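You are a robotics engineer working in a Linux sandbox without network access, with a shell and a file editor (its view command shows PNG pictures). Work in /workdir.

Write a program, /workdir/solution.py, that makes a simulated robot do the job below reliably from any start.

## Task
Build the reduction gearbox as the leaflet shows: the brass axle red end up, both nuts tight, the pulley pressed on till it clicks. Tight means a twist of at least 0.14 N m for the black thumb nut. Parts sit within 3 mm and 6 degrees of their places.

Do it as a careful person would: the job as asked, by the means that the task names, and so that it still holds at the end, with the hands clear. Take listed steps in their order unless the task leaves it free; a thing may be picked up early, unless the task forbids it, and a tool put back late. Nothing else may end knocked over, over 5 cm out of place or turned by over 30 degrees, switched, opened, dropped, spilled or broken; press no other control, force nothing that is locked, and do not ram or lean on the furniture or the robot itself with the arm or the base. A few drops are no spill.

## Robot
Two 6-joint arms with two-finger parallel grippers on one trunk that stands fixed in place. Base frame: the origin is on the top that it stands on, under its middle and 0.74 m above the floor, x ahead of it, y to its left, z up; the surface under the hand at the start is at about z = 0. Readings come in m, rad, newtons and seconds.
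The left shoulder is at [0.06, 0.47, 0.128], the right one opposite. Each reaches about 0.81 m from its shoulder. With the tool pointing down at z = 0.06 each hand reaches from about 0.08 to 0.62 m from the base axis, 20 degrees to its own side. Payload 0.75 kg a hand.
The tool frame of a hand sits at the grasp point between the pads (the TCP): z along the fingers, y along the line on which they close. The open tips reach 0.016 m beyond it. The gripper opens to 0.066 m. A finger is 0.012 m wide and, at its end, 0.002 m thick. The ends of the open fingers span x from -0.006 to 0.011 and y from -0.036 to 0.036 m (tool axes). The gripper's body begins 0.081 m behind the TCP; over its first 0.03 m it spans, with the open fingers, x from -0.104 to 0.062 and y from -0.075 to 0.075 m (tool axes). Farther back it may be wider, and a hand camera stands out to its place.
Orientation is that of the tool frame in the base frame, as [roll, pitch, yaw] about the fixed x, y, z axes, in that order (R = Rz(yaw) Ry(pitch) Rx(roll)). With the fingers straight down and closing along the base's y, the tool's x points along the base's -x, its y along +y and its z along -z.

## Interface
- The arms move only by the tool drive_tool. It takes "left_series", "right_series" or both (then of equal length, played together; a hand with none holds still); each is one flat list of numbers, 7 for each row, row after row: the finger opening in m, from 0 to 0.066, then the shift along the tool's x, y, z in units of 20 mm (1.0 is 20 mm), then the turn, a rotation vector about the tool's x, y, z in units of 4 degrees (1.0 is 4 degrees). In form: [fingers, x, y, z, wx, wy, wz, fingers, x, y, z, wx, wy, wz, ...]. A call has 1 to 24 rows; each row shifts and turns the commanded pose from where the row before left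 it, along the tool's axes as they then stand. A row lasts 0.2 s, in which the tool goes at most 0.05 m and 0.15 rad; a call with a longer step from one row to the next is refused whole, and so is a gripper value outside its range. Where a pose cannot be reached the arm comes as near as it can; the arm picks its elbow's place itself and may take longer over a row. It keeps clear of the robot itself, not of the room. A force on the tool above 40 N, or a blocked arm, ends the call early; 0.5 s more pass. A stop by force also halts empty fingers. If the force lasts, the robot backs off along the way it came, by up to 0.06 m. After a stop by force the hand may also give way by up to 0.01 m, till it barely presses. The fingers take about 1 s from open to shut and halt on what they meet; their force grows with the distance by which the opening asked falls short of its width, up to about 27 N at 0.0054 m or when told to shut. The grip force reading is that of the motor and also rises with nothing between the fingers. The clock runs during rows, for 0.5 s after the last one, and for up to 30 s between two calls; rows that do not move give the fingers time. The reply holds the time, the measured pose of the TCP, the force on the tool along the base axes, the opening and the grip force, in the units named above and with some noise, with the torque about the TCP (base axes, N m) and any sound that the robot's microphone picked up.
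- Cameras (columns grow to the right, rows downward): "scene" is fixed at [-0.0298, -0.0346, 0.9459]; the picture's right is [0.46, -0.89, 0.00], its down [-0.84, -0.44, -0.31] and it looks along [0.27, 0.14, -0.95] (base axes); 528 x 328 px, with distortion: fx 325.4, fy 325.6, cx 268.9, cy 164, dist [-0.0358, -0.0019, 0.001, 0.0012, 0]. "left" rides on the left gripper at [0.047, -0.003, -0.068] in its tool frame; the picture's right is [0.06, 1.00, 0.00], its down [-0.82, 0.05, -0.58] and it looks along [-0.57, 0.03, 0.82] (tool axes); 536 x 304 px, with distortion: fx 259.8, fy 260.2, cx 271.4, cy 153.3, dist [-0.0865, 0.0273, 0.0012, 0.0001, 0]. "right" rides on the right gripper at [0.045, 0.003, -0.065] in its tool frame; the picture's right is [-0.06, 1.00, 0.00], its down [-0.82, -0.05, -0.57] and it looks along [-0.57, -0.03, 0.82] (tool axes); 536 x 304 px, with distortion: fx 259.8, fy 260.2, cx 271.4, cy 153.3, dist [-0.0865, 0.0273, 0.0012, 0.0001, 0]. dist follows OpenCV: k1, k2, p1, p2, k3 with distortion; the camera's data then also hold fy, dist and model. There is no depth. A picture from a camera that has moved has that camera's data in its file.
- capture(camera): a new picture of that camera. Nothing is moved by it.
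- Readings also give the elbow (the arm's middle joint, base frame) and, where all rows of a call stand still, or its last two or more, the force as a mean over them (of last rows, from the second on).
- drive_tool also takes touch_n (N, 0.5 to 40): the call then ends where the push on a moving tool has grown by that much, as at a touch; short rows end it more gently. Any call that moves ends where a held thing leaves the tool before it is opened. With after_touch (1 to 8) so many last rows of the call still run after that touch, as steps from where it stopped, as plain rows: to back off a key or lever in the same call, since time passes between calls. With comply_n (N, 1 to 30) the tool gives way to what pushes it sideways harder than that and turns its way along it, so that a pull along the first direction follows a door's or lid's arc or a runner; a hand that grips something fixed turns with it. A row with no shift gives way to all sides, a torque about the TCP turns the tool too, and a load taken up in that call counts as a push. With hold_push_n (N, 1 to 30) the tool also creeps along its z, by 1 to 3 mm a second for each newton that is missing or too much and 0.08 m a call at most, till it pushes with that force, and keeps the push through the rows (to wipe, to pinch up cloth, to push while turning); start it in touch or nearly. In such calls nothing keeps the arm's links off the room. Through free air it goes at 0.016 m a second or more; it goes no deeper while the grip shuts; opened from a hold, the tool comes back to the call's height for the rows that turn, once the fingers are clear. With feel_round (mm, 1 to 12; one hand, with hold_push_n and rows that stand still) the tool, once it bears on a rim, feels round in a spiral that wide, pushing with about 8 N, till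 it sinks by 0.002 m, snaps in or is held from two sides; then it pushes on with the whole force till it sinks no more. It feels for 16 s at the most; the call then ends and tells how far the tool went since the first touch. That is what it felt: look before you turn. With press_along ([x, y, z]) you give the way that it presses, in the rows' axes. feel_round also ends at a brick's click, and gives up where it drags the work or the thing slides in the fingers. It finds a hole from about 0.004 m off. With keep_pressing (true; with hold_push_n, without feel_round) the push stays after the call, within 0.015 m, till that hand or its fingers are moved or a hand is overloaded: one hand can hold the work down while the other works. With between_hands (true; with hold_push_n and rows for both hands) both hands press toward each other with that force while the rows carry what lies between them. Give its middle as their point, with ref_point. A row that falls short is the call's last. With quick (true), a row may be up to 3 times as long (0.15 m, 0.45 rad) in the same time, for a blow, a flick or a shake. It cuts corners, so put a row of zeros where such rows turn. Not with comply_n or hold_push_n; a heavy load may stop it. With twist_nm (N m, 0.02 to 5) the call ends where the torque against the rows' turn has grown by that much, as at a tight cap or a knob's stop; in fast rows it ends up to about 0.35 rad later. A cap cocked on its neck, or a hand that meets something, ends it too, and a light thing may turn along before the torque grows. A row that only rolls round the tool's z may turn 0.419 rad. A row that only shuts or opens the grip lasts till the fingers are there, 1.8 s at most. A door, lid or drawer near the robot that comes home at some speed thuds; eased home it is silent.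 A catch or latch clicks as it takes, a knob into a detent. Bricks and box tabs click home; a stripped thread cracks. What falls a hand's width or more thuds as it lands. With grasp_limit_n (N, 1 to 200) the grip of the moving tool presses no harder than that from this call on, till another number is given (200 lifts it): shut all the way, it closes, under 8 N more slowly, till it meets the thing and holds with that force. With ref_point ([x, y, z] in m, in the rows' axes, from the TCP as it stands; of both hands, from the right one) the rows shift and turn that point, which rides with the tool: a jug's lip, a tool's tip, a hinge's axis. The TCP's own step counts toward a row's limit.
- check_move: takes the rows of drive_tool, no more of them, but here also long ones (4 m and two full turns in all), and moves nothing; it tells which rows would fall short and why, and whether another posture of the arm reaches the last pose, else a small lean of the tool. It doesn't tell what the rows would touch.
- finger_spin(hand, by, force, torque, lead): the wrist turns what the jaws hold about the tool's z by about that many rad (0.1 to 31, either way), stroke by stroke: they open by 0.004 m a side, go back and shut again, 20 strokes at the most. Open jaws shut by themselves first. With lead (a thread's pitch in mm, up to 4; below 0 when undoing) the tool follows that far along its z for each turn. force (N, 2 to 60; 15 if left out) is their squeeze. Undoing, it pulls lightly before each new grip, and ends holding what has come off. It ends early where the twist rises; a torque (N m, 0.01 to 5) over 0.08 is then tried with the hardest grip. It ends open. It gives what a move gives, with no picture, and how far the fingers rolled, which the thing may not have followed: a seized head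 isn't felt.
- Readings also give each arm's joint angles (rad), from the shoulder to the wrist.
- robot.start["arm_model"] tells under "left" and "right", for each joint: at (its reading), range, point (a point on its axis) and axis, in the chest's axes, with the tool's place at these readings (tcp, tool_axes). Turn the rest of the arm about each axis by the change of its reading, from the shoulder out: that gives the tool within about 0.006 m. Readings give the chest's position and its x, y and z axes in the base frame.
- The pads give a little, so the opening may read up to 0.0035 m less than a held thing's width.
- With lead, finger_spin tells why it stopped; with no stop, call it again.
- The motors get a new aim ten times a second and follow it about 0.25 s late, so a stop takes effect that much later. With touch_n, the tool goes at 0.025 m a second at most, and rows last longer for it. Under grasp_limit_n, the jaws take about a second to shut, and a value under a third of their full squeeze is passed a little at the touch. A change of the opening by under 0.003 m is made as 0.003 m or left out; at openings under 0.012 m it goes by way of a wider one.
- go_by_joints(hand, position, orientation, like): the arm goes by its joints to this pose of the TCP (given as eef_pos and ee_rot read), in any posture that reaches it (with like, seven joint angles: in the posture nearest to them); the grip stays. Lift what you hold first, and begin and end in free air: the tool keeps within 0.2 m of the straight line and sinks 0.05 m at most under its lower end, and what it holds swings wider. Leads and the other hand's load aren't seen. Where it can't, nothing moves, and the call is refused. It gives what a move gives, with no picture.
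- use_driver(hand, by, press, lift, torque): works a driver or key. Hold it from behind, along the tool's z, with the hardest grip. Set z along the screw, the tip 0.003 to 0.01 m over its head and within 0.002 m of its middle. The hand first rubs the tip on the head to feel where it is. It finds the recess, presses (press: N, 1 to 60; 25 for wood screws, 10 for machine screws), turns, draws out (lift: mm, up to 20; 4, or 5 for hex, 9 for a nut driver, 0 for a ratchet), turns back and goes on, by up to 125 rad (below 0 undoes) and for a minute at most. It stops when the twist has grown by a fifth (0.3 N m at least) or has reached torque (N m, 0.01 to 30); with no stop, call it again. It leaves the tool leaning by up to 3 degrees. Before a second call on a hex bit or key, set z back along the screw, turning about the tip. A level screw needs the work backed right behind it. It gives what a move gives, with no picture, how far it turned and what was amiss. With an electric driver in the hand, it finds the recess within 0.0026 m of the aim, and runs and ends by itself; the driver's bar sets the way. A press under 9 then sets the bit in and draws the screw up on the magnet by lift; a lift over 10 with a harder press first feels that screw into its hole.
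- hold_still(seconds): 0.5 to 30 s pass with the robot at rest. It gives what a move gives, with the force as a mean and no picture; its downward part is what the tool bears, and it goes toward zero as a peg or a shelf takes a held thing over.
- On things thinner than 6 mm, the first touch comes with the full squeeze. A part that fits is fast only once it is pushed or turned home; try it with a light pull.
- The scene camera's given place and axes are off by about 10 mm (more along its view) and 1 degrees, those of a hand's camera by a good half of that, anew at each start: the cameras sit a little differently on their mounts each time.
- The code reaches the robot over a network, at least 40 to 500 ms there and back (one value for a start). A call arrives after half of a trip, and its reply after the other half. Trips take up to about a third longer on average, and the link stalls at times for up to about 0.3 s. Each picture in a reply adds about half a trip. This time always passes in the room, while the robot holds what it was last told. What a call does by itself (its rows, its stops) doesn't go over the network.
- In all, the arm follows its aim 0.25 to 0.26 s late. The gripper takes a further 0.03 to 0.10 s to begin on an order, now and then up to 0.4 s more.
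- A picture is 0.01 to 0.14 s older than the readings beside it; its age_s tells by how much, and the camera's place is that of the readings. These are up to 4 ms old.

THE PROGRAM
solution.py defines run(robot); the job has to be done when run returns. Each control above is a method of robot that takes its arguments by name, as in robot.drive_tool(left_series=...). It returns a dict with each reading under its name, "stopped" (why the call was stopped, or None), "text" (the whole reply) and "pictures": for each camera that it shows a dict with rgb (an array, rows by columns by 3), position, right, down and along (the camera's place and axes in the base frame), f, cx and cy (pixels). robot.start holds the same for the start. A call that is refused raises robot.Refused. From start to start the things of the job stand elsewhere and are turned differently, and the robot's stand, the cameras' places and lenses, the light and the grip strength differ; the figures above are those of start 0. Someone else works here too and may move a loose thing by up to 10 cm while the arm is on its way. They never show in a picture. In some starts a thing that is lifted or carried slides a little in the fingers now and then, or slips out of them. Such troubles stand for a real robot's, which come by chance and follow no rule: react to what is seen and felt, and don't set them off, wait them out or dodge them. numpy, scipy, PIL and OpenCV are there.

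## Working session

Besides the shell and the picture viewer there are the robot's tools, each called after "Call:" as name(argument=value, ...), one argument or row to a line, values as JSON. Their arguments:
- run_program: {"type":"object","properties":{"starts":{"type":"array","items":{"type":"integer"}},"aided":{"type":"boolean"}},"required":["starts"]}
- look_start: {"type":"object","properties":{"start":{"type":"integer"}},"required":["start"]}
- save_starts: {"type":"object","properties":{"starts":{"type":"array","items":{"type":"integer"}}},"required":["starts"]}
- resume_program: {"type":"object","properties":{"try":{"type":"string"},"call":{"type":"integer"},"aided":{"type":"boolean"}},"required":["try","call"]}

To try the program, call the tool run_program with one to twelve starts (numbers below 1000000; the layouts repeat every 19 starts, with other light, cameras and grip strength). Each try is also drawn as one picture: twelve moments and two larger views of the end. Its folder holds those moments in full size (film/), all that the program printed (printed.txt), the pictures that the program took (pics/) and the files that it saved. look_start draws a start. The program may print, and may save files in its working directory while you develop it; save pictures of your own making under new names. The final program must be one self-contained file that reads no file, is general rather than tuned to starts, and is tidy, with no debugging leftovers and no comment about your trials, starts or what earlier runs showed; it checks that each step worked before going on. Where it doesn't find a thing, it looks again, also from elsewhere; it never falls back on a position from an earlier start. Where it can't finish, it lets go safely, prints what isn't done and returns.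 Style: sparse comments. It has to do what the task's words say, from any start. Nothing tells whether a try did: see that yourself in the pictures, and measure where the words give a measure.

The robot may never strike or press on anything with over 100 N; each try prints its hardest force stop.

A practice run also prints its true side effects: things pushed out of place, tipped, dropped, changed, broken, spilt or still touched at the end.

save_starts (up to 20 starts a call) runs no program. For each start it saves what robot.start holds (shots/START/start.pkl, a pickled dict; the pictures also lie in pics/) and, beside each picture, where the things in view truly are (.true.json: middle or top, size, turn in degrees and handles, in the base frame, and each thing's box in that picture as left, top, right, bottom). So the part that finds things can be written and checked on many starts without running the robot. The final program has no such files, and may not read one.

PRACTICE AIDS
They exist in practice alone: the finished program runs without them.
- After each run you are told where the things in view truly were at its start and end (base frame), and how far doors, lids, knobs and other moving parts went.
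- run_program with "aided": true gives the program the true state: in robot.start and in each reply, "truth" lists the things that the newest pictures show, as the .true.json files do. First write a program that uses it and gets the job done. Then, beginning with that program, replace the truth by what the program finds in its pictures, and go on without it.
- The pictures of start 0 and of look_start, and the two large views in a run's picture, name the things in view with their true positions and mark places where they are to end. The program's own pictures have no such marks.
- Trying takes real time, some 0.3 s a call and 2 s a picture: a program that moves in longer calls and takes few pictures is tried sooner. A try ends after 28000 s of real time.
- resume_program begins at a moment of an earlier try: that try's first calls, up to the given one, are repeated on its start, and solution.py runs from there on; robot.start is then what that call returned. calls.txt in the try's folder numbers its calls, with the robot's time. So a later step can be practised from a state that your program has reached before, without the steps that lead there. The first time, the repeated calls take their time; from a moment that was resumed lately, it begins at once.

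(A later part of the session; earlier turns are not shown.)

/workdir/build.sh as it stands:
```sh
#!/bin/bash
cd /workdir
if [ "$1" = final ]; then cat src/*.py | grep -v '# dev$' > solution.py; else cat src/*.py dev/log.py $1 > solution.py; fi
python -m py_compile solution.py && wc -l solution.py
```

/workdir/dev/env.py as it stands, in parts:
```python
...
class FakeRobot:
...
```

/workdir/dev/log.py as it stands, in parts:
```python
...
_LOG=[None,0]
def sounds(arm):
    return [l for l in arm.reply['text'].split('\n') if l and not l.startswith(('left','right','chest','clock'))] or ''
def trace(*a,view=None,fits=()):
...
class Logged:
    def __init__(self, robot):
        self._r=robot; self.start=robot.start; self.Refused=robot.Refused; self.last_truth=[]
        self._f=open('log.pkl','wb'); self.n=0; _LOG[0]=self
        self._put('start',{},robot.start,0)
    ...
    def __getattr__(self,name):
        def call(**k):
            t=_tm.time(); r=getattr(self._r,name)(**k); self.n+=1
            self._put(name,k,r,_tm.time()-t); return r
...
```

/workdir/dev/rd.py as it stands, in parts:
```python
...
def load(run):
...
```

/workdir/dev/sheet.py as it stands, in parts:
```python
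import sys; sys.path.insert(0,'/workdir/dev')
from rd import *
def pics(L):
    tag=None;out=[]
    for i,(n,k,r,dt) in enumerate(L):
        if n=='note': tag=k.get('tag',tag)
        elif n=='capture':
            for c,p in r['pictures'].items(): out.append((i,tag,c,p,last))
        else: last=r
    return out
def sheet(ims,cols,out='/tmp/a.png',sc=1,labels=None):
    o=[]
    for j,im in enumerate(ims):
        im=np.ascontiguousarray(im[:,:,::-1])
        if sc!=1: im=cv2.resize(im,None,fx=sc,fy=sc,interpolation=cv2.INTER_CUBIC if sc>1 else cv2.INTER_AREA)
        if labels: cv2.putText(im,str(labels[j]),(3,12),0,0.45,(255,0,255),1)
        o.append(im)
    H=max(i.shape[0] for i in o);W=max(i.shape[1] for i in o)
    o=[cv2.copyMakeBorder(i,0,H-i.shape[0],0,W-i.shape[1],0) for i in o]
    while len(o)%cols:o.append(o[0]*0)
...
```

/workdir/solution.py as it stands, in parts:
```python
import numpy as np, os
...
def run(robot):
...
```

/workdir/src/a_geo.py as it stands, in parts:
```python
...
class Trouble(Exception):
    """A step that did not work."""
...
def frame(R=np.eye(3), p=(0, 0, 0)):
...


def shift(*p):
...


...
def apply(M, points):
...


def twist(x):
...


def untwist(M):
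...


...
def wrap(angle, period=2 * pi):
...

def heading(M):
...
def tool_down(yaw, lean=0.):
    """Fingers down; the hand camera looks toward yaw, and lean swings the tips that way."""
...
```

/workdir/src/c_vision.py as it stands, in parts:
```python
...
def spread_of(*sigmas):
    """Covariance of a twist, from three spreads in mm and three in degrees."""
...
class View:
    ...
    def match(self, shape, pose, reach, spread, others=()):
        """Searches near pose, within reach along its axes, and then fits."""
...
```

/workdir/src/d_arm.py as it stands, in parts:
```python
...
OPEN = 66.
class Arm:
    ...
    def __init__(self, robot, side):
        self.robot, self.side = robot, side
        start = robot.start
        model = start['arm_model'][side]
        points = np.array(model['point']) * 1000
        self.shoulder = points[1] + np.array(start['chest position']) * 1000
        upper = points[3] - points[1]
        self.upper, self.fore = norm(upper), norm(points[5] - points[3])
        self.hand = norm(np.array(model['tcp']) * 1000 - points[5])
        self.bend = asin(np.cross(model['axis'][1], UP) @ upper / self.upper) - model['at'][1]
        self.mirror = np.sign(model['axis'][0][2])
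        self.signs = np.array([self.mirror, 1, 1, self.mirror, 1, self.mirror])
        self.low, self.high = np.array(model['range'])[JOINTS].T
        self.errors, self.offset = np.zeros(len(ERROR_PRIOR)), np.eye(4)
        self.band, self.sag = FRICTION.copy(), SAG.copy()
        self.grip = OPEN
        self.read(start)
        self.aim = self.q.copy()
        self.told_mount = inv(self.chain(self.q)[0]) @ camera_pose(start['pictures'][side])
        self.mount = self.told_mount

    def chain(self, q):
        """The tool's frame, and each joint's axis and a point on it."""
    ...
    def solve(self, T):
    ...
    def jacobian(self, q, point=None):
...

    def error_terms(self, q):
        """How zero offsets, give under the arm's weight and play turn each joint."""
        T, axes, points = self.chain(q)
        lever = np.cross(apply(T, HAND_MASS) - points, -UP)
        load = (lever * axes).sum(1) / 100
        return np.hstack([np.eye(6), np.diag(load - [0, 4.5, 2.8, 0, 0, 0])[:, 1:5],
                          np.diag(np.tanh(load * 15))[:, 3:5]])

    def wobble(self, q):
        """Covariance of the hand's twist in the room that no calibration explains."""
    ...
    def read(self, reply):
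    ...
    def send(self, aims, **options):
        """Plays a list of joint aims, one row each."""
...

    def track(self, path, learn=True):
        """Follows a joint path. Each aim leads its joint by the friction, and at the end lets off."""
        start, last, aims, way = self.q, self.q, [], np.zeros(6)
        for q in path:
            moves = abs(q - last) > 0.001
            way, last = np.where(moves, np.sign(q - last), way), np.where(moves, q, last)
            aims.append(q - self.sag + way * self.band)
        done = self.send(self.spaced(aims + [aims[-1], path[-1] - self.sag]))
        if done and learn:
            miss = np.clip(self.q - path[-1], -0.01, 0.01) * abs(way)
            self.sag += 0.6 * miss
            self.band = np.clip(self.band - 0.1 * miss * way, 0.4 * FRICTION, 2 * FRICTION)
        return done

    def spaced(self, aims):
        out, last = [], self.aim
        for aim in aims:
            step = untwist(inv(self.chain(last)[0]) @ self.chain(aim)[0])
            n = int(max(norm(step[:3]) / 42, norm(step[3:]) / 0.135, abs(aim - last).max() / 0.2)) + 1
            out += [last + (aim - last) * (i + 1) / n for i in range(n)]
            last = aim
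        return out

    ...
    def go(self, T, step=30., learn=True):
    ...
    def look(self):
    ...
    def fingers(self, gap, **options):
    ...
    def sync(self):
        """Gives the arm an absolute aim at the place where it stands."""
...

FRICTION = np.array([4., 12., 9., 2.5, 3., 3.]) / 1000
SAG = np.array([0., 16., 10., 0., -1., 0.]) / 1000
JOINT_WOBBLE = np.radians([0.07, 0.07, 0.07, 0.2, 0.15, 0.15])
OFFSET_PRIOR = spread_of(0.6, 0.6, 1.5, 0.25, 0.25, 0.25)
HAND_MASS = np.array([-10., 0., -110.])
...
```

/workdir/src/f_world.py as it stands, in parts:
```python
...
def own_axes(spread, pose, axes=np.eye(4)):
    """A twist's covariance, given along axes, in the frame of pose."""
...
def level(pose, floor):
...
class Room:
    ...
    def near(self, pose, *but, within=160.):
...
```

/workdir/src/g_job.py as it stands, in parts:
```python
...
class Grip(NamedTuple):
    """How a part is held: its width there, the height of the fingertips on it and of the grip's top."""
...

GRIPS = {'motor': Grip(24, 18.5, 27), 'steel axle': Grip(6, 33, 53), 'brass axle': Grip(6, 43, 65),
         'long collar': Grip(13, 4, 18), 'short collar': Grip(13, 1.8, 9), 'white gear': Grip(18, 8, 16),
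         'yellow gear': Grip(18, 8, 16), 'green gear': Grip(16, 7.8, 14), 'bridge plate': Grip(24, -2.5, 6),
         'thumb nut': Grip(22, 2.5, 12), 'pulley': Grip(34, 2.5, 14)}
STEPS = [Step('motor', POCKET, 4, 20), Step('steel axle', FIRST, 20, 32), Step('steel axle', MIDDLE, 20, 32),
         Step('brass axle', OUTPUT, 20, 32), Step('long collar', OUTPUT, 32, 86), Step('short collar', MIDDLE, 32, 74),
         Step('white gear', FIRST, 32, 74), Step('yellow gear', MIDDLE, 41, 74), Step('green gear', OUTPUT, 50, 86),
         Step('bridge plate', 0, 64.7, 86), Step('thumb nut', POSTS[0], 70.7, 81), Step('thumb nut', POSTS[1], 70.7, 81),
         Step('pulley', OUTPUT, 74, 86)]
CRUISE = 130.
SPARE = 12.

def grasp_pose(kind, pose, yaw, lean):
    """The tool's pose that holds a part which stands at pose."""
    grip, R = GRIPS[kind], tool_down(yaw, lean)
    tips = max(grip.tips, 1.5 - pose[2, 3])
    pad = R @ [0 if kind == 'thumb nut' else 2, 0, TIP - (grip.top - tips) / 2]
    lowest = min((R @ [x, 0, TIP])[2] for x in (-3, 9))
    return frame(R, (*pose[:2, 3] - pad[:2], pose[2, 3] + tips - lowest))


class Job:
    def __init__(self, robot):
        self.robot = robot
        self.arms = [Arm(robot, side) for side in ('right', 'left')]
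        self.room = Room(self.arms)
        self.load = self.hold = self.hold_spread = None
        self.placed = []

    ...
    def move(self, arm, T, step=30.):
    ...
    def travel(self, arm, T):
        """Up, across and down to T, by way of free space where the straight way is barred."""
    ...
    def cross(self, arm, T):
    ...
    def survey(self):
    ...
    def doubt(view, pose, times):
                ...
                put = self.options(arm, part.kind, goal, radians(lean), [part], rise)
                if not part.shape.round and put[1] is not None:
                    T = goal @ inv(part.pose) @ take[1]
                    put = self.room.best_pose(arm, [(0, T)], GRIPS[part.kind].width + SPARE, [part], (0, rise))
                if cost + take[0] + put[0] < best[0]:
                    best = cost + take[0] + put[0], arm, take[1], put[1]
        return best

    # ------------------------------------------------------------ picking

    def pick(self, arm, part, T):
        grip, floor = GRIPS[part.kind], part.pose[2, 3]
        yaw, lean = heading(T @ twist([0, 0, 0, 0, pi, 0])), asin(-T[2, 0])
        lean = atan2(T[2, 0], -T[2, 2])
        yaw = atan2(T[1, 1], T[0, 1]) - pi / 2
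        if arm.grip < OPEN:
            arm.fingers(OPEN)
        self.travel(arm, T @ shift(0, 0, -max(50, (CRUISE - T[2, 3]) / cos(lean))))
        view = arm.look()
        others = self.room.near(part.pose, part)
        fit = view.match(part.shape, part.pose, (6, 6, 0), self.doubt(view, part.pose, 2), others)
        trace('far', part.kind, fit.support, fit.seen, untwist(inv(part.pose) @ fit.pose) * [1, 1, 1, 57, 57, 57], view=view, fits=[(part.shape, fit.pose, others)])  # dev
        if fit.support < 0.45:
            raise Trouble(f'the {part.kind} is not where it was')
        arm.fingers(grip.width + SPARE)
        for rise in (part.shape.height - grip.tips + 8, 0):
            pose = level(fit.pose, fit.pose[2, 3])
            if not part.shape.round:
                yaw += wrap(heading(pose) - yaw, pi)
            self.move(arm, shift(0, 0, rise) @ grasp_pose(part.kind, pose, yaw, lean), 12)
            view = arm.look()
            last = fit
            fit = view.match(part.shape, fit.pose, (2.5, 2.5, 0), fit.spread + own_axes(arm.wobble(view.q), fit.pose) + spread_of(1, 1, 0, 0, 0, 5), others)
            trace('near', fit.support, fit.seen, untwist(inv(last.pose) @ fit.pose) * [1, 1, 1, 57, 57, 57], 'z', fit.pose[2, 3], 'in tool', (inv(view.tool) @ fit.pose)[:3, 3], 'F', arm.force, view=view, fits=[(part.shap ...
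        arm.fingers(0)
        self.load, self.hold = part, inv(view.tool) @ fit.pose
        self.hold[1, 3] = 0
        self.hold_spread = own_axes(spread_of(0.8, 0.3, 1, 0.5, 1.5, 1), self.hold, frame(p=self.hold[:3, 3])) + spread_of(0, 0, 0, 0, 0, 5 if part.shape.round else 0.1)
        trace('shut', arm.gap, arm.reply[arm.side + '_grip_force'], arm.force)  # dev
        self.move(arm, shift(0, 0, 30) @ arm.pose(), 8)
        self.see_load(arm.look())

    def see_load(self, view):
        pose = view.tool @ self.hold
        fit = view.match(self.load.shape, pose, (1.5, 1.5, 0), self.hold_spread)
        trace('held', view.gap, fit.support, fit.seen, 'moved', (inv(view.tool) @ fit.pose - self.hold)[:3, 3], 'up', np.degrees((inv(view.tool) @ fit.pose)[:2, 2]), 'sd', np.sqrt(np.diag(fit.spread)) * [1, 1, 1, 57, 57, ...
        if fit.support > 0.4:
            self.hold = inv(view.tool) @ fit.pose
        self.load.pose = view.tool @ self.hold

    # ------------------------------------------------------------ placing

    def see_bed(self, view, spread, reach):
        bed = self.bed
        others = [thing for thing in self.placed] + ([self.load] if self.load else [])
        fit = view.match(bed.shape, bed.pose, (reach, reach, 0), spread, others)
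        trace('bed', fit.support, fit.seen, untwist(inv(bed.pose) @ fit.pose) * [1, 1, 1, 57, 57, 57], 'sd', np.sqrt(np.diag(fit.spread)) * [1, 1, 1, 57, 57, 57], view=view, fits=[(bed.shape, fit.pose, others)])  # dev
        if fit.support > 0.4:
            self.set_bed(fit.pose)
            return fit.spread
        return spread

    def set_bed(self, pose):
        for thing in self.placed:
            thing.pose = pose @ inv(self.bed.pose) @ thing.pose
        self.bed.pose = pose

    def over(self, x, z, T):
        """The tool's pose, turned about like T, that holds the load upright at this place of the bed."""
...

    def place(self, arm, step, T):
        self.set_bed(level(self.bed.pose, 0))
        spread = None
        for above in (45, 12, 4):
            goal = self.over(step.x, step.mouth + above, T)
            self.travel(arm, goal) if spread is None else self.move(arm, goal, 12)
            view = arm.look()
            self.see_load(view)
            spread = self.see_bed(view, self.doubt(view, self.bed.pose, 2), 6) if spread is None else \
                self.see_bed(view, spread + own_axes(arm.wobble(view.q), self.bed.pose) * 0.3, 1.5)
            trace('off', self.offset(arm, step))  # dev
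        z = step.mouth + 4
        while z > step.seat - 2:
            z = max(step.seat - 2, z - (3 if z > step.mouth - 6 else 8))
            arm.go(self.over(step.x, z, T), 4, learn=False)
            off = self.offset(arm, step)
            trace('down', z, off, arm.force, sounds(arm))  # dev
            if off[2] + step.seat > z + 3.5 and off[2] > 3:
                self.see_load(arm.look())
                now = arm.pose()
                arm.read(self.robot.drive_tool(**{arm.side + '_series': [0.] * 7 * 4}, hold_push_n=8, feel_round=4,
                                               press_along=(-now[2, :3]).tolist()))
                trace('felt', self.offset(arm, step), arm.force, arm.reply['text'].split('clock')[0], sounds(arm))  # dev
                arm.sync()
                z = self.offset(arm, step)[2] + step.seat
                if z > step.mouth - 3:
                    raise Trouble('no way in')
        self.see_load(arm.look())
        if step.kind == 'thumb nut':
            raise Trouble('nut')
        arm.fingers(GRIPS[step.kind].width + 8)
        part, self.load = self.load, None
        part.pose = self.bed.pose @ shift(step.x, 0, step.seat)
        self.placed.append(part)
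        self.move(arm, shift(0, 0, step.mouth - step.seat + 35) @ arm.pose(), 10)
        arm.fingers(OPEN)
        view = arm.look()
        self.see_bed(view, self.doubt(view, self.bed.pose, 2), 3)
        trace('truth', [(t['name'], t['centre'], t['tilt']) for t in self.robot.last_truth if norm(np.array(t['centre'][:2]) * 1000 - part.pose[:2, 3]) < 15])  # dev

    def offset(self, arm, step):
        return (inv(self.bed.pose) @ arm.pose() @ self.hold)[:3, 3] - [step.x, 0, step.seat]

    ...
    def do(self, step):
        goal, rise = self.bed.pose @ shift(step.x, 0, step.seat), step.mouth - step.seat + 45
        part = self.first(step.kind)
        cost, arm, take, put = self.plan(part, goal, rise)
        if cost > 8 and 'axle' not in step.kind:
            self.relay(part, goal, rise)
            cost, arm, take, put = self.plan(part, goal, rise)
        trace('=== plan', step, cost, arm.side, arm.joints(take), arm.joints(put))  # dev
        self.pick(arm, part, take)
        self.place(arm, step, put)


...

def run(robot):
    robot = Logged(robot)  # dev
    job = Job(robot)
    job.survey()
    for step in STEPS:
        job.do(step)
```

```bash
cd /workdir && head -3 runs/011_start6/calls.txt; tail -2 runs/011_start6/calls.txt; cat > dev/trk.py <<'E'
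def moves(L,side):
    R=FakeRobot(L[0][2]);a=Arm(R,side);T=a.chain(a.q)[0];out=[];last=a.q.copy()
    for i,(n,k,r,dt) in enumerate(L[1:],1):
        if n=='go_by_joints' and k['hand']==side:
            T=frame(Rotation.from_euler('xyz',k['orientation']).as_matrix(),np.array(k['position'])*1000)
        if n=='capture' : continue
        q0=a.q.copy();a.read(r)
        if n=='drive_tool' and side+'_series' in k:
            s=np.array(k[side+'_series']).reshape(-1,7);aims=[a.solve(T)]
            for row in s:
                T=T@twist(np.r_[row[1:4]*20,row[4:]*radians(4)]);aims.append(a.solve(T))
            out.append((i,q0,np.array(aims),a.q.copy(),a.force.copy(),len(k)>1))
    return a,out
E
python - <<'E'
exec(open('dev/env.py').read());exec(open('dev/trk.py').read())
L=load('010_start6/')[:93]
a,M=moves(L,'left')
np.set_printoptions(precision=1)
for i,q0,aims,q,F,sp in M:
    if len(aims)<4: continue
    T,axes,points=a.chain(q); load_=(np.cross(apply(T,HAND_MASS)-points,-UP)*axes).sum(1)
    way=np.sign(aims[-2]-aims[-1])
    print(i,'dq',((q-q0)*1000).round().astype(int),'way',way.astype(int),'q-lead',(q-aims[-2])*1000,'load',load_[1:3].round(),'v',((aims[-3]-aims[-4])*1000).round()[:3])
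E
```

```text
1 0.9 s go_by_joints
2 3.1 s drive_tool
3 4.0 s go_by_joints
100 180.3 s drive_tool
101 180.5 s capture
4 dq [ 363 -325  621   -2 -335  359] way [ 1 -1  1 -1 -1  1] q-lead [-6.4 13.1 -1.9  1.   3.8 -7. ] load [217. 311.] v [ 93. -46. 104.]
28 dq [176  20  95   0 205   5] way [1 1 1 1 1 1] q-lead [-7.  -3.3 -1.6 -4.7 -4.4 -5.5] load [193. 281.] v [43.  8. 27.]
30 dq [-779    3    2    4    1    2] way [-1  1 -1  1  1  1] q-lead [ 7.4 -1.9 18.8 -2.  -4.4  0.1] load [193. 280.] v [-105.   27.  -16.]
32 dq [-787    0    1   -2   -1    3] way [-1  1 -1 -1 -1 -1] q-lead [ 9.9 -0.9 21.1  1.9 -2.   6.2] load [193. 280.] v [-106.   27.  -17.]
34 dq [ -96  414 -398    3 -153   -7] way [-1  1 -1  1 -1 -1] q-lead [ 3.7  6.7 20.3  0.6 -0.1  3. ] load [331. 291.] v [ -16.   99. -112.]
36 dq [498 -11  -6  -4  10   7] way [ 1  1 -1 -1  1  1] q-lead [ 0.2  1.5 13.9  2.9  2.1  1.4] load [329. 293.] v [122.  23. -27.]
38 dq [503  -3  18   0 -15  -4] way [ 1  1 -1 -1  1 -1] q-lead [ 0.1 -3.3 27.7  0.8 -7.9  7.3] load [327. 292.] v [123.  26. -26.]
40 dq [487   7 -10   4  11  -2] way [ 1  1 -1 -1  1 -1] q-lead [-0.9 -0.4 24.6  4.6 -2.1  6.2] load [329. 291.] v [119.  25. -29.]
42 dq [-267  286 -376   -5  -88   -1] way [-1  1 -1  1 -1  1] q-lead [ 2.5  2.8 18.5 -2.3  7.4  1.7] load [431. 310.] v [ -55.   81. -111.]
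44 dq [-351  113 -158    2   40   -1] way [-1  1 -1  1  1  1] q-lead [-3.5  9.3 14.4 -1.2 -4.4 -2.8] load [462. 310.] v [-81.  45. -66.]
46 dq [-290  121 -189    3  -12    2] way [-1  1 -1  1  1  1] q-lead [-1.7  4.  24.4  2.2 -3.3 -2.4] load [499. 316.] v [-68.  48. -76.]
48 dq [-278  -40   71   -9   57    1] way [-1  1 -1 -1  1  1] q-lead [-0.9 15.2 18.7 -1.2 -4.4  1.4] load [482. 309.] v [-71.  22. -24.]
50 dq [-273 -481  841  204 -485 1520] way [ 1  1 -1 -1  1 -1] q-lead [-12.2   5.2  29.    8.8 -13.9  53.5] load [334. 297.] v [-15. -15.  27.]
51 dq [-107  -82  141   78  -58  391] way [-1 -1  1  1 -1  1] q-lead [ 5.5 16.4  1.6 -0.1  1.  -1.5] load [299. 287.] v [-19. -12.  23.]
53 dq [ 302  161 -232 -357  151 -601] way [ 1  1 -1 -1  1 -1] q-lead [-3.8  2.  22.4  2.  -3.7  5.6] load [354. 293.] v [ 26.  21. -27.]
55 dq [  -26  -197   242    85  -282 -1269] way [-1 -1  1  1 -1 -1] q-lead [ 4.3 19.9 -0.4 -2.5  4.5 11.7] load [317. 317.] v [ -3. -19.  24.]
57 dq [ 251  384 -422 -211  463 -932] way [ 1  1 -1 -1  1 -1] q-lead [-5.4  3.1 20.6  4.8 -0.   3.1] load [394. 279.] v [ 11.  26. -30.]
59 dq [ -130  -259   282   128  -231 -1192] way [-1 -1  1  1 -1 -1] q-lead [ 6.6 22.4 -0.  -5.9  1.6 11. ] load [323. 284.] v [-16. -25.  25.]
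61 dq [1173 -429   99   84  372 2117] way [ 1  1 -1  1  1  1] q-lead [ 1.3 -0.8 17.9 -4.4  1.3 -0.2] load [220. 311.] v [ 85.  14. -26.]
70 dq [-1141   993  -849   -22  -263   177] way [-1  1 -1  1  1  1] q-lead [ 2.5 -1.3 34.8  0.3 -6.  -5.1] load [514. 319.] v [ -32.  117. -163.]
73 dq [ -17  367 -414   47  320  -18] way [-1  1 -1  1  1 -1] q-lead [ 5.5  6.6 19.9  0.5 -0.2  9.4] load [563. 296.] v [ -3.  71. -90.]
75 dq [ -1  18  57   1 -74 -12] way [-1  1  1 -1 -1 -1] q-lead [5.7 9.3 1.6 5.8 5.  1.8] load [563. 293.] v [-4.  5. 17.]
78 dq [  0   0 -77  -3  83   3] way [ 0 -1 -1  0  1  1] q-lead [ 2.3 43.9  7.7  0.1 -0.5 -3.9] load [565. 296.] v [  0.  -4. -18.]
80 dq [   1  110 -531   -3  416   12] way [ 1  1  0  1 -1  1] q-lead [  2.6  -4.2  37.   -5.  -10.8  -2. ] load [564. 281.] v [   0.   46. -121.]
81 dq [-116 -666 1192   -8 -498 -123] way [-1 -1  1 -1 -1 -1] q-lead [ 5.6 34.8 -5.2  0.2 -1.3  9.1] load [442. 290.] v [-14. -41.  63.]
82 dq [  -1   31  112    3 -141  -10] way [ 0  1  1  1 -1 -1] q-lead [ 1.5  6.9 -1.9 -2.6  4.5  3.9] load [438. 279.] v [-0. 14. 34.]
84 dq [   1   43   51  -12 -100    5] way [ 1  1  1 -1 -1  1] q-lead [-5.8  9.3 -1.   2.6  2.  -9. ] load [440. 268.] v [ 2. 15. 15.]
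86 dq [  0  10  13   6 -27   5] way [ 1  1  1  1 -1  1] q-lead [-7.2  7.2  1.9  1.4 -1.9 -5.7] load [439. 266.] v [ 5. 23. 21.]
88 dq [ 0 10 -4  0 -1 -3] way [ 0  1 -1  1  1 -1] q-lead [-1.3  6.1 20.1 -4.5 -4.8  7.8] load [441. 265.] v [ -2.  22. -12.]
89 dq [ 0  1  6  5 -3 -6] way [ 0  1  1  1 -1 -1] q-lead [-1.6  2.6  1.7  0.5  3.8  2.2] load [440. 264.] v [-0.  3.  3.]
90 dq [ 0  5  2 -1 -9  0] way [ 1  1  1  1 -1  1] q-lead [-1.6  2.9  0.2  1.1  3.2 -2. ] load [440. 263.] v [-0.  5.  1.]
91 dq [ 1  3  3 -2 -6  1] way [ 1  1  1  1 -1  1] q-lead [-0.9  1.4 -0.8 -2.9  5.7 -0.6] load [440. 262.] v [-0.  5.  2.]
92 dq [  0   1   8   0 -12   0] way [-1  1  1  1 -1 -1] q-lead [ 3.5 -9.8 -2.3 -3.1 15.5  4.3] load [440. 261.] v [-5.  6.  3.]
```

```bash
cd /workdir && python - <<'E'
exec(open('dev/env.py').read());exec(open('dev/trk.py').read())
np.set_printoptions(precision=2)
for run in ('010_start6/','006_start1/','007_start1/'):
  L=load(run)
  a,M=moves(L,'left')
  X=[];Y=[]
  for i,q0,aims,q,F,sp in M:
    if sp or L[i][2]['stopped'] or i>400: continue
    r=L[i][2]; J=a.jacobian(q); J[:3]/=1000
    tau=J.T@np.r_[r.get('left_mean force',r['left_wrist_force']),r['left_moment']]
    X.append(q-aims[-1]);Y.append(tau)
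  X=np.array(X);Y=np.array(Y);print(run,len(X))
  for j in range(6):
    A=np.c_[X[:,j],np.ones(len(X))];c=np.linalg.lstsq(A,Y[:,j],rcond=None)[0]
    print(j,c,'res',np.std(Y[:,j]-A@c).round(3),'range',X[:,j].min().round(3),X[:,j].max().round(3))
E
```

```text
010_start6/ 112
0 [15.96 -0.02] res 0.221 range -0.007 0.006
1 [177.55  -3.02] res 0.997 range -0.003 0.036
2 [25.33 -0.12] res 0.489 range -0.002 0.037
3 [20.61 -0.02] res 0.122 range -0.006 0.008
4 [72.15  0.22] res 0.314 range -0.013 0.026
5 [ 7.03 -0.01] res 0.044 range -0.01 0.011
006_start1/ 82
0 [23.55 -0.  ] res 0.233 range -0.004 0.004
1 [24.29 -0.51] res 1.354 range -0.062 0.029
2 [ 6.98 -0.12] res 0.598 range -0.061 0.019
3 [ 0.46 -0.  ] res 0.105 range -0.003 0.008
4 [5.97 0.01] res 0.486 range -0.008 0.098
5 [ 1.57 -0.  ] res 0.024 range -0.006 0.007
007_start1/ 101
0 [27.27 -0.03] res 0.204 range -0.006 0.007
1 [36.7  -0.58] res 0.216 range 0.004 0.029
2 [49.53 -0.62] res 0.317 range 0.0 0.023
3 [28.48  0.01] res 0.105 range -0.004 0.001
4 [12.12 -0.09] res 0.19 range -0.009 0.006
5 [ 2.88 -0.01] res 0.029 range -0.003 0.009
```

```bash
cd /workdir && python - <<'E'
import re
p='src/d_arm.py'; s=open(p).read()
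s=s.replace("""        self.band, self.sag = FRICTION.copy(), SAG.copy()
""","""        self.band, self.sag = np.ones(6), np.zeros(6)
""")
s=s.replace('''    def error_terms(self, q):
        """How zero offsets, give under the arm's weight and play turn each joint."""
        T, axes, points = self.chain(q)
        lever = np.cross(apply(T, HAND_MASS) - points, -UP)
        load = (lever * axes).sum(1) / 100
''','''    def load(self, q):
        """The lever, in dm, of the hand's weight about each joint."""
        T, axes, points = self.chain(q)
        return (np.cross(apply(T, HAND_MASS) - points, -UP) * axes).sum(1) / 100

    def error_terms(self, q):
        """How zero offsets, give under the arm's weight and play turn each joint."""
        load = self.load(q)
''')
a=s.index("    def track(");b=s.index("    def spaced(")
s=s[:a]+'''    def lead(self, q, way):
        """The aim that brings the joints to q against their sag and friction, when they come that way."""
        load = abs(self.load(q))
        sag = SAG + SAG_BY_LOAD * load + self.sag
        return q - sag + way * self.band * (FRICTION + FRICTION_BY_LOAD * load)

    def track(self, path, learn=True):
        """Follows a joint path. Each aim leads its joint by the friction, and at the end lets off."""
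        last, aims, way = self.q, [], np.zeros(6)
        for q in path:
            moves = abs(q - last) > 0.001
            way, last = np.where(moves, np.sign(q - last), way), np.where(moves, q, last)
            aims.append(self.lead(q, way))
        waits = 2 if len(path) > 1 and abs(path[-1] - path[-2]).max() > 0.02 else 1
        done = self.send(self.spaced(aims + aims[-1:] * waits + [self.lead(path[-1], 0)]))
        if done and learn:
            miss = np.clip(self.q - path[-1], -0.008, 0.008) * abs(way)
            self.sag += 0.5 * miss
            self.band = np.clip(self.band - 0.15 * miss * way / (FRICTION + 3 * FRICTION_BY_LOAD), 0.4, 2)
        return done

'''+s[b:]
s=s.replace('''FRICTION = np.array([4., 12., 9., 2.5, 3., 3.]) / 1000
SAG = np.array([0., 16., 10., 0., -1., 0.]) / 1000
''','''FRICTION, FRICTION_BY_LOAD = np.array([[4, 2, 3.5, 2.5, 3, 4], [0, 2.6, 2, 0, 0, 0]]) / 1000
SAG, SAG_BY_LOAD = np.array([[0, -4, 0, 0, -1, 0], [0, 5, 3.5, 0, 0, 0]]) / 1000
''')
open(p,'w').write(s)

p='src/g_job.py'; s=open(p).read()
a=s.index("    # ------------------------------------------------------------ picking");b=s.index("    def see_bed(")
s=s[:a]+'''    # ------------------------------------------------------------ picking

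    def settle(self, arm, T, tolerance=0.7, tries=3):
        for _ in range(tries):
            self.move(arm, T, 10)
            miss = arm.pose()[:3, 3] - T[:3, 3]
            if norm(miss * [1, 1, 0.6]) < tolerance or arm.force[2] > 3:
                break
        trace('settled', _ + 1, miss, arm.force)  # dev

    def pick(self, arm, part, T):
        grip = GRIPS[part.kind]
        yaw, lean = attitude(T)
        if arm.grip < OPEN:
            arm.fingers(OPEN)
        self.travel(arm, T @ shift(0, 0, -max(50, (CRUISE - T[2, 3]) / cos(lean))))
        view = arm.look()
        others = self.room.near(part.pose, part)
        fit = view.match(part.shape, part.pose, (6, 6, 0), self.doubt(view, part.pose, 2), others)
        trace('far', part.kind, fit.support, fit.seen, untwist(inv(part.pose) @ fit.pose) * [1, 1, 1, 57, 57, 57], view=view, fits=[(part.shape, fit.pose, others)])  # dev
        if fit.support < 0.3:
            raise Trouble(f'the {part.kind} is not where it was')
        arm.fingers(grip.width + SPARE)
        for rise in (part.shape.height - grip.tips + 10, 5, 0):
            pose = level(fit.pose, fit.pose[2, 3])
            if not part.shape.round:
                yaw += wrap(heading(pose) - yaw, pi)
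            self.settle(arm, shift(0, 0, rise) @ grasp_pose(part.kind, pose, yaw, lean), 3 if rise else 1)
            view = arm.look()
            last = fit
            spread = fit.spread + own_axes(arm.wobble(view.q), fit.pose) + spread_of(1, 1, 0.5, 0, 0, 5)
            fit = view.match(part.shape, fit.pose, (2.5, 2.5, 0), spread, others)
            trace('near', fit.support, fit.seen, untwist(inv(last.pose) @ fit.pose) * [1, 1, 1, 57, 57, 57], 'z', fit.pose[2, 3], 'in tool', (inv(view.tool) @ fit.pose)[:3, 3], view=view, fits=[(part.shape, fit.pose, others)])  # dev
        arm.fingers(0)
        self.load, self.hold = part, inv(view.tool) @ fit.pose
        self.hold[1, 3] = 0
        self.grasped = self.hold
        self.hold_spread = own_axes(spread_of(0.8, 0.3, 1, 0.5, 1.5, 1), self.hold, frame(p=self.hold[:3, 3])) + spread_of(0, 0, 0, 0, 0, 5 if part.shape.round else 0.1)
        trace('shut', arm.gap, arm.reply[arm.side + '_grip_force'], arm.force)  # dev
        self.move(arm, shift(0, 0, 30) @ arm.pose(), 8)
        self.see_load(arm.look())

    def see_load(self, view):
        fit = view.match(self.load.shape, view.tool @ self.grasped, (2, 2, 0), self.hold_spread)
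        trace('held', view.gap, fit.support, fit.seen, 'moved', (inv(view.tool) @ fit.pose - self.grasped)[:3, 3], 'up', np.degrees((inv(view.tool) @ fit.pose)[:2, 2]), 'true', true_of(self.load.kind, fit.pose), view=view, fits=[(self.load.shape, fit.pose, [])])  # dev
        if fit.support > 0.4:
            self.hold = inv(view.tool) @ fit.pose
        self.load.pose = view.tool @ self.hold

    # ------------------------------------------------------------ placing

'''+s[b:]
a=s.index("    def place(");b=s.index("    def offset(")
s=s[:a]+'''    def place(self, arm, step, T):
        self.set_bed(level(self.bed.pose, 0))
        spread = None
        for above in (45, 12, 4):
            goal = self.over(step.x, step.mouth + above, T)
            self.travel(arm, goal) if spread is None else self.move(arm, goal, 12)
            view = arm.look()
            self.see_load(view)
            spread = self.see_bed(view, self.doubt(view, self.bed.pose, 2), 6) if spread is None else \\
                self.see_bed(view, spread + own_axes(arm.wobble(view.q), self.bed.pose) * 0.3, 1.5)
        self.settle(arm, self.over(step.x, step.mouth + 2, T), 0.5)
        checkpoint(self, 'over')  # dev
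        z, feels = step.mouth + 2, 0
        while z > step.seat - 2:
            z = max(step.seat - 2, z - (2.5 if z > step.mouth - 6 else 8))
            arm.go(self.over(step.x, z, T), 4, learn=False)
            off = self.offset(arm, step)
            trace('down', z - step.seat, off, arm.force, sounds(arm))  # dev
            if off[2] + step.seat > z + 2.5 and arm.force[2] > 4:
                if off[2] < 3 or feels > 0:
                    break
                self.see_load(arm.look())
                checkpoint(self, 'stall')  # dev
                feels += 1
                arm.read(self.robot.drive_tool(**{arm.side + '_series': [0.] * 7 * 4}, hold_push_n=8, feel_round=3,
                                               press_along=(-arm.pose()[2, :3]).tolist()))
                trace('felt', self.offset(arm, step), arm.force, sounds(arm))  # dev
                arm.sync()
                z = self.offset(arm, step)[2] + step.seat
        self.see_load(arm.look())
        checkpoint(self, 'down')  # dev
        if step.kind == 'thumb nut' or off[2] > 5:
            raise Trouble('not down')
        arm.fingers(GRIPS[step.kind].width + 8)
        part, self.load = self.load, None
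        part.pose = self.bed.pose @ shift(step.x, 0, step.seat)
        self.placed.append(part)
        self.move(arm, shift(0, 0, step.mouth - step.seat + 35) @ arm.pose(), 10)
        arm.fingers(OPEN)
        view = arm.look()
        self.see_bed(view, self.doubt(view, self.bed.pose, 2), 3)
        trace('truth', true_of(part.kind, part.pose))  # dev

'''+s[b:]
s=s.replace('''def grasp_pose(''','''def attitude(T):
    """The yaw and lean of a tool that points about downward."""
    return atan2(T[1, 1], T[0, 1]) - pi / 2, atan2(-T[2, 0], -T[2, 2])


def grasp_pose(''')
s=s.replace("'motor': Grip(24, 18.5, 27)","'motor': Grip(24, 20, 27)").replace("self.load = self.hold = self.hold_spread = None","self.load = self.hold = self.grasped = self.hold_spread = None")
s=s[:s.index("def run(robot):")]+'''def run(robot):
    job = Job(robot)
    job.survey()
    for step in STEPS:
        job.do(step)
'''
s=s.replace("""        goal, rise = self.bed.pose @ shift(step.x, 0, step.seat), step.mouth - step.seat + 45
""","""        checkpoint(self, 'step')  # dev
        goal, rise = self.bed.pose @ shift(step.x, 0, step.seat), step.mouth - step.seat + 45
""")
open(p,'w').write(s)

p='dev/log.py'; s=open(p).read()
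s=s.replace("if l and not l.startswith(('left','right','chest','clock'))]","if l and not l.startswith(('left','right','chest','clock','stops so'))]")
s=s.replace("self.n=0; _LOG[0]=self","self.n=0; self.t0=_tm.time(); _LOG[0]=self")
s=s.replace("            t=_tm.time(); r=","            if _tm.time()-self.t0>LIMIT: raise SystemExit('dev time limit')\n            t=_tm.time(); r=")
s+='''
_NAMES={'gearbox bed':'bed','pinion motor':'motor','short steel axle':'steel axle','long output axle':'brass axle','white nylon gear':'white gear','yellow nylon gear':'yellow gear','green nylon gear':'green gear','black thumb nut':'thumb nut','output pulley':'pulley'}
def true_of(kind,pose):
    c=[t for t in _LOG[0].last_truth if _NAMES.get(t['name'],t['name'])==kind]
    if not c: return None
    t=min(c,key=lambda t:norm(np.array(t['centre'][:2])*1000-pose[:2,3]))
    return f"{[round(1000*v) for v in t['centre'][:2]]} foot {t['foot_top_z'][0]*1000:.0f} tilt {t['tilt']}"
class _P(_pk.Pickler):
    def persistent_id(s,o):
        if isinstance(o,Logged): return ('robot',)
        if isinstance(o,type) and globals().get(o.__name__) is o and o.__module__==__name__: return ('cls',o.__name__)
        if isinstance(o,Shape):
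            for k,v in SHAPES.items():
                if v is o: return ('shape',k)
            for k,v in globals().items():
                if v is o: return ('cls',k)
class _U(_pk.Unpickler):
    def persistent_load(s,p): return _LOG[0] if p[0]=='robot' else SHAPES[p[1]] if p[0]=='shape' else globals()[p[1]]
def checkpoint(job,tag):
    with open(f'ck_{_LOG[0].n:04d}_{tag}.pkl','wb') as f: _P(f).dump(job)
LIMIT,RESUME=1500,None
def run(robot):
    robot=Logged(robot)
    if RESUME:
        import glob
        robot.n=RESUME[1]
        job=_U(open(sorted(glob.glob(f'/workdir/runs/{RESUME[0]}/ck_{RESUME[1]:04d}_*.pkl'))[-1],'rb')).load()
    else:
        job=Job(robot); job.survey()
    try: main(job)
    except Trouble as e: trace('TROUBLE',e)
def main(job):
    for step in STEPS[len(job.placed):]: job.do(step)
'''
open(p,'w').write(s)
open('build.sh','w').write('''#!/bin/bash
# build.sh final | build.sh [try call [extra.py]]
cd /workdir
if [ "$1" = final ]; then cat src/*.py | grep -v '# dev$' > solution.py
else cat src/*.py dev/log.py $3 > solution.py; [ -n "$2" ] && echo "RESUME=('$1',$2)" >> solution.py; fi
python -m py_compile solution.py && wc -l solution.py
''')
E
cat >> dev/env.py <<'E'
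def checkpoint(*a): pass
def true_of(*a): pass
def sounds(*a): pass
E
python - <<'E'
exec(open('/workdir/dev/env.py').read())
print(np.degrees(attitude(frame(tool_down(radians(30),radians(8))))))
E
./build.sh
```

```text
[30.  8.]
1273 solution.py
```

Call:
run_program(
  starts=[6],
  aided=true,
)

```text
start 6: the program ran to its end; ended at 187 s after 102 calls; force stops 0; side effects: gb motor is still touched; picture: runs/012_start6/film.png
truly, at the start (base frame, m): gearbox bed middle [0.16, 0.133, 0.041], turned 117.0 degrees; pinion motor middle [0.283, -0.013, 0.018], turned -123.0 degrees; long collar middle [0.305, 0.04, 0.009], turned -62.0 degrees; white nylon gear middle [0.331, 0.097, 0.008], turned 73.0 degrees; yellow nylon gear middle [0.401, 0.218, 0.008], turned 174.0 degrees; green nylon gear middle [0.444, 0.393, 0.007], turned -30.0 degrees; bridge plate middle [0.415, 0.05, 0.015], turned -90.0 degrees; black thumb nut middle [0.27, 0.097, 0.006], turned 92.0 degrees; black thumb nut middle [0.23, -0.023, 0.006], turned 108.0 degrees; output pulley middle [0.47, 0.101, 0.007], turned 11.0 degrees; drive wheel middle [0.365, -0.41, 0.03], turned 90.0 degrees; robot chassis middle [0.31, -0.56, 0.042], turned -90.0 degrees; brass thumb nut middle [0.41, -0.34, 0.008], turned -90.0 degrees; tall spacer middle [0.345, -0.335, 0.014], turned -90.0 degrees; yellow drive motor middle [0.245, -0.415, 0.011], turned -90.0 degrees; brass thumb nut middle [0.41, -0.284, 0.008], turned -90.0 degrees
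truly, at the end (base frame, m): gearbox bed middle [0.16, 0.133, 0.041], turned 117.0 degrees; pinion motor middle [0.185, 0.083, 0.031], turned -125.0 degrees; long collar middle [0.305, 0.04, 0.009], turned -62.0 degrees; white nylon gear middle [0.331, 0.097, 0.008], turned 73.0 degrees; yellow nylon gear middle [0.401, 0.218, 0.008], turned 174.0 degrees; green nylon gear middle [0.444, 0.393, 0.007], turned -30.0 degrees; bridge plate middle [0.415, 0.05, 0.015], turned -90.0 degrees; black thumb nut middle [0.27, 0.097, 0.006], turned 92.0 degrees; black thumb nut middle [0.23, -0.023, 0.006], turned 108.0 degrees; output pulley middle [0.47, 0.101, 0.007], turned 11.0 degrees; robot chassis middle [0.31, -0.56, 0.042], turned -90.0 degrees; yellow drive motor middle [0.245, -0.415, 0.011], turned -90.0 degrees; drive wheel middle [0.365, -0.41, 0.03], turned 90.0 degrees; tall spacer middle [0.345, -0.335, 0.014], turned -90.0 degrees; long battery cell middle [0.273, -0.315, 0.012], turned -90.0 degrees; long battery cell middle [0.227, -0.315, 0.012], turned -90.0 degrees
[68] calib right [-0.5 -0.3 -0.2  2.3  0.9 -2.6  0.   0.  -0.  -0.1 -0.1 -0. ] [-0.1 -0.1 -1.  -0.1  0.1 -0. ]
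[68] calib left [-0.1 -0.2  0.1 -0.1  0.6 -2.  -0.1 -0.   0.1  0.2  0.1  0.1] [ 0.7 -0.5 -0.3  0.2 -0.2 -0. ]
[68] === plan Step(kind='motor', x=-55.0, seat=4, mouth=20) 1.69 left [-1.1  0.6  1.3 -0.   1.1  0.2] [-1.3  0.2  1.9 -0.   0.8  0.1]
[71] far motor 0.55 1.00 [ 0.2 -0.7 -0.1 -0.1  0.   0.2]
[73] settled 1 [ 0.2 -2.4  0. ] [ 0.5 -2.6 -0.2]
[74] near 0.67 1.00 [-0.5 -0.3  0.3  0.2  0.1  5. ] z 0.14 in tool [12.3 -0.2 62.1]
[75] settled 1 [-0.8  1.8  1.3] [-0.7  2.1  0.1]
[76] near 0.74 1.00 [-0.3  0.4  0.6 -0.2 -0.   0. ] z 0.78 in tool [ 5.2  0.4 42.6]
[77] settled 1 [-0.8  0.4 -0.3] [ 0.5  0.5 -0.1]
[78] near 0.75 1.00 [-0.2 -0.1  0.5 -0.2 -0.   0.1] z 1.24 in tool [ 5.5  0.8 36.2]
[79] shut 22.60 25.20 [-1.   1.4 -0.3]
[81] held 22.60 0.83 0.75 moved [-0.6 -0.  -0.2] up [-7.1  0.1] true [283, -13] foot 29 tilt 0
[85] held 22.60 0.77 0.75 moved [-0.4 -0.  -0.2] up [-7.6  0.2] true [186, 85] foot 62 tilt 1
[85] bed 0.68 0.16 [0.6 0.4 1.5 0.1 0.  0. ] sd [0.2 0.1 0.3 0.1 0.2 0.1]
[87] held 22.60 0.71 0.75 moved [-0.8 -0.3  0.3] up [-7.2  0.5] true [184, 84] foot 32 tilt 0
[87] bed 0.60 0.27 [ 0.2  0.1  0.4  0.   0.1 -0. ] sd [0.2 0.1 0.2 0.1 0.2 0.1]
[89] held 22.60 0.75 0.75 moved [-1.6 -0.   0.7] up [-6.3  0. ] true [185, 85] foot 27 tilt 1
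[89] bed 0.64 0.30 [-0.1  0.   0.1  0.   0.1 -0. ] sd [0.1 0.1 0.2 0.1 0.2 0.1]
[92] settled 3 [-0.5 -0.7 -0.1] [-0.7 -0.2 -0.9]
[93] down 15.50 [-1.2 -0.2 16.2] [ 0.3  0.4 -0.8] 
[94] down 13.00 [-1.6 -0.2 13.6] [ 0.  -1.2 -0.8] 
[95] down 10.50 [-1.4  0.1 13.3] [-0.7  0.7  1.3] 
[96] down 8.00 [-1.3  0.1 13.3] [-1.1  3.5  8.3] 
[97] held 22.60 0.77 0.75 moved [ 0.2  0.3 -0. ] up [-8.6 -0.4] true [185, 83] foot 20 tilt 1
[98] felt [-2.2  0.2  6.5] [-1.7  3.9  7.6] ['the left tool went since the first touch: [0.0002, -0.0018, -0.0073]', 'stopped in row 4 (left hand): it sank and bears again, or is held from two sides; the commanded pose is now the measured one']
[100] down -1.50 [-2.4  0.2  5.5] [-2.2  3.4  3.8] 
[101] down -2 [-2.3  0.2  5.3] [-1.8  3.2  8.4] 
[102] held 22.60 0.45 0.78 moved [-1.1  0.3  0.8] up [-9.5  0.2] true [185, 82] foot 11 tilt 8
[102] TROUBLE not down
```

```bash
cd /workdir && cat > dev/vs.py <<'E'
import sys,cv2,numpy as np,glob
run=glob.glob(f'/workdir/runs/{sys.argv[1]}*')[0]
args=[a for a in sys.argv[2:] if not a.startswith('-')]
full='-f' in sys.argv; gain=1.6 if '-b' in sys.argv else 1
ims=[]
for a in args:
    im=cv2.imread(f'{run}/v{int(a):04d}.jpg'); im=cv2.resize(im,None,fx=.65,fy=.65,interpolation=cv2.INTER_AREA) if full else im[:460,300:800]
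    im=np.ascontiguousarray(np.clip(im*float(gain),0,255).astype(np.uint8)); cv2.putText(im,a,(3,14),0,.5,(0,255,255),1); ims.append(im)
n=2 if full else 3
n=min(n,len(ims))
while len(ims)%n: ims.append(ims[0]*0)
cv2.imwrite('/tmp/a.png',np.vstack([np.hstack(ims[i:i+n]) for i in range(0,len(ims),n)]))
E
python dev/vs.py 012 89 97 102 -b
cat > /tmp/x.py <<'E'
def main(job):
    arm=job.arms[1]; r=job.robot
    def show(tag):
        v=arm.look(); trace(tag,arm.pose()[:3,3],arm.force,true_of('motor',arm.pose()),sounds(arm),view=v)
    show('begin')
    arm.fingers(32); show('open')
    r.hold_still(seconds=2); show('later')
    job.move(arm,shift(0,0,30)@arm.pose(),8); show('up')
    arm.fingers(0)
    arm.go(shift(0,0,-8)@arm.pose()); show('shut')
    for n in (5,15,25,32):
        arm.read(r.drive_tool(left_series=[0.]*7*12,hold_push_n=n,press_along=(-arm.pose()[2,:3]).tolist())); show(n)
E
./build.sh 012_start6 102 /tmp/x.py
```

```text
1286 solution.py
```

View /tmp/a.png

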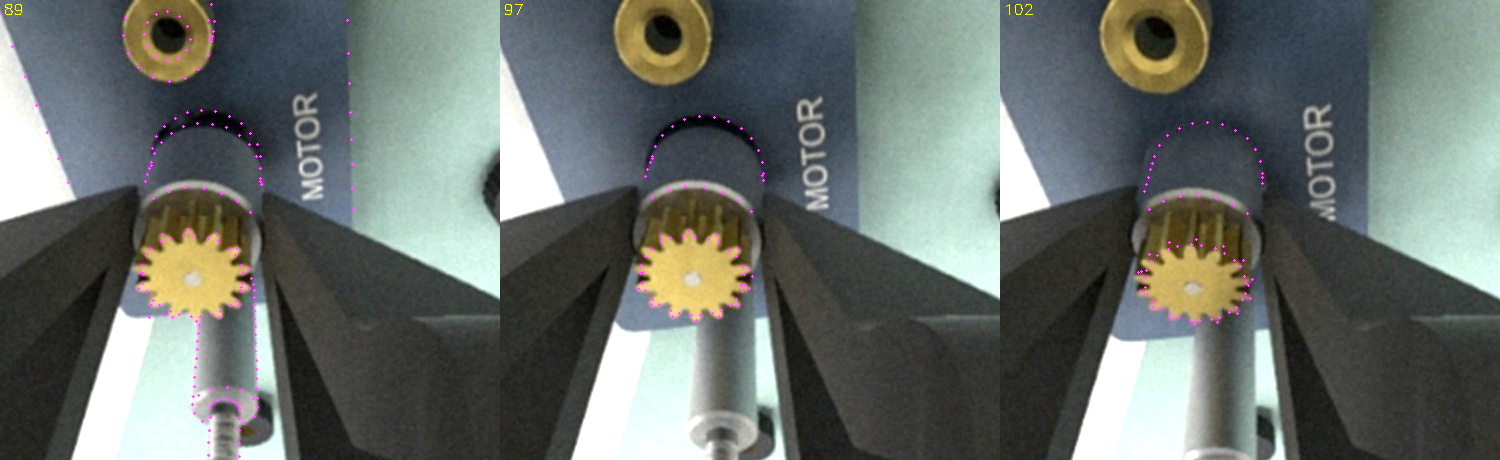

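Call:
resume_program(
  try="012_start6",
  call=102,
  aided=true,
)

```text
start 6: the program crashed; ended at 207 s after 17 calls; force stops 0; side effects: gb motor is still touched; picture: runs/013_start6/film.png
truly, at the start (base frame, m): gearbox bed middle [0.16, 0.133, 0.041], turned 117.0 degrees; pinion motor middle [0.283, -0.013, 0.018], turned -123.0 degrees; long collar middle [0.305, 0.04, 0.009], turned -62.0 degrees; white nylon gear middle [0.331, 0.097, 0.008], turned 73.0 degrees; yellow nylon gear middle [0.401, 0.218, 0.008], turned 174.0 degrees; green nylon gear middle [0.444, 0.393, 0.007], turned -30.0 degrees; bridge plate middle [0.415, 0.05, 0.015], turned -90.0 degrees; black thumb nut middle [0.27, 0.097, 0.006], turned 92.0 degrees; black thumb nut middle [0.23, -0.023, 0.006], turned 108.0 degrees; output pulley middle [0.47, 0.101, 0.007], turned 11.0 degrees; drive wheel middle [0.365, -0.41, 0.03], turned 90.0 degrees; robot chassis middle [0.31, -0.56, 0.042], turned -90.0 degrees; brass thumb nut middle [0.41, -0.34, 0.008], turned -90.0 degrees; tall spacer middle [0.345, -0.335, 0.014], turned -90.0 degrees; yellow drive motor middle [0.245, -0.415, 0.011], turned -90.0 degrees; brass thumb nut middle [0.41, -0.284, 0.008], turned -90.0 degrees
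truly, at the end (base frame, m): gearbox bed middle [0.16, 0.133, 0.041], turned 117.0 degrees; pinion motor middle [0.185, 0.083, 0.029], turned -123.0 degrees; long collar middle [0.305, 0.04, 0.009], turned -62.0 degrees; white nylon gear middle [0.331, 0.097, 0.008], turned 73.0 degrees; yellow nylon gear middle [0.401, 0.218, 0.008], turned 174.0 degrees; green nylon gear middle [0.444, 0.393, 0.007], turned -30.0 degrees; bridge plate middle [0.415, 0.05, 0.015], turned -90.0 degrees; black thumb nut middle [0.27, 0.097, 0.006], turned 92.0 degrees; black thumb nut middle [0.23, -0.023, 0.006], turned 108.0 degrees; output pulley middle [0.47, 0.101, 0.007], turned 11.0 degrees; robot chassis middle [0.31, -0.56, 0.042], turned -90.0 degrees; yellow drive motor middle [0.245, -0.415, 0.011], turned -90.0 degrees; drive wheel middle [0.365, -0.41, 0.03], turned 90.0 degrees; tall spacer middle [0.345, -0.335, 0.014], turned -90.0 degrees; long battery cell middle [0.273, -0.315, 0.012], turned -90.0 degrees; long battery cell middle [0.227, -0.315, 0.012], turned -90.0 degrees
[103] begin [182.4  82.9  48.2] [-1.8  3.2  8.4] [185, 83] foot 11 tilt 8 
[105] open [183.   82.   47.6] [-0.8  1.   2.6] [185, 83] foot 11 tilt 8 
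[107] later [183.   82.   47.6] [-0.8  1.   2.6] [185, 83] foot 11 tilt 8 
[109] up [183.7  81.3  80.6] [ 0.4 -1.   0. ] [185, 83] foot 11 tilt 8 
[112] shut [185.4  79.4  74.5] [ 0.5 -0.1 -0.1] [185, 83] foot 11 tilt 8 
[114] 5 [186.5  75.9  67.2] [0.1 0.1 4.5] [185, 83] foot 11 tilt 7 
[116] 15 [187.4  74.6  65.8] [-0.9  3.4 14.5] [185, 83] foot 10 tilt 7 
[118] 25 [187.4  74.5  65.4] [-3.   9.6 25.3] [185, 83] foot 9 tilt 7 
Traceback (most recent call last):
  File "solution.py", line 1270, in run
    try: main(job)
         ~~~~^^^^^
  File "solution.py", line 1285, in main
    arm.read(r.drive_tool(left_series=[0.]*7*12,hold_push_n=n,press_along=(-arm.pose()[2,:3]).tolist())); show(n)
             ~~~~~~~~~~~~^^^^^^^^^^^^^^^^^^^^^^^^^^^^^^^^^^^^^^^^^^^^^^^^^^^^^^^^^^^^^^^^^^^^^^^^^^^^^^
  File "solution.py", line 1238, in call
    t=_tm.time(); r=getattr(self._r,name)(**k); self.n+=1
                    ~~~~~~~~~~~~~~~~~~~~~^^^^^
Refused: 32 is not a number from 1 to 30
```

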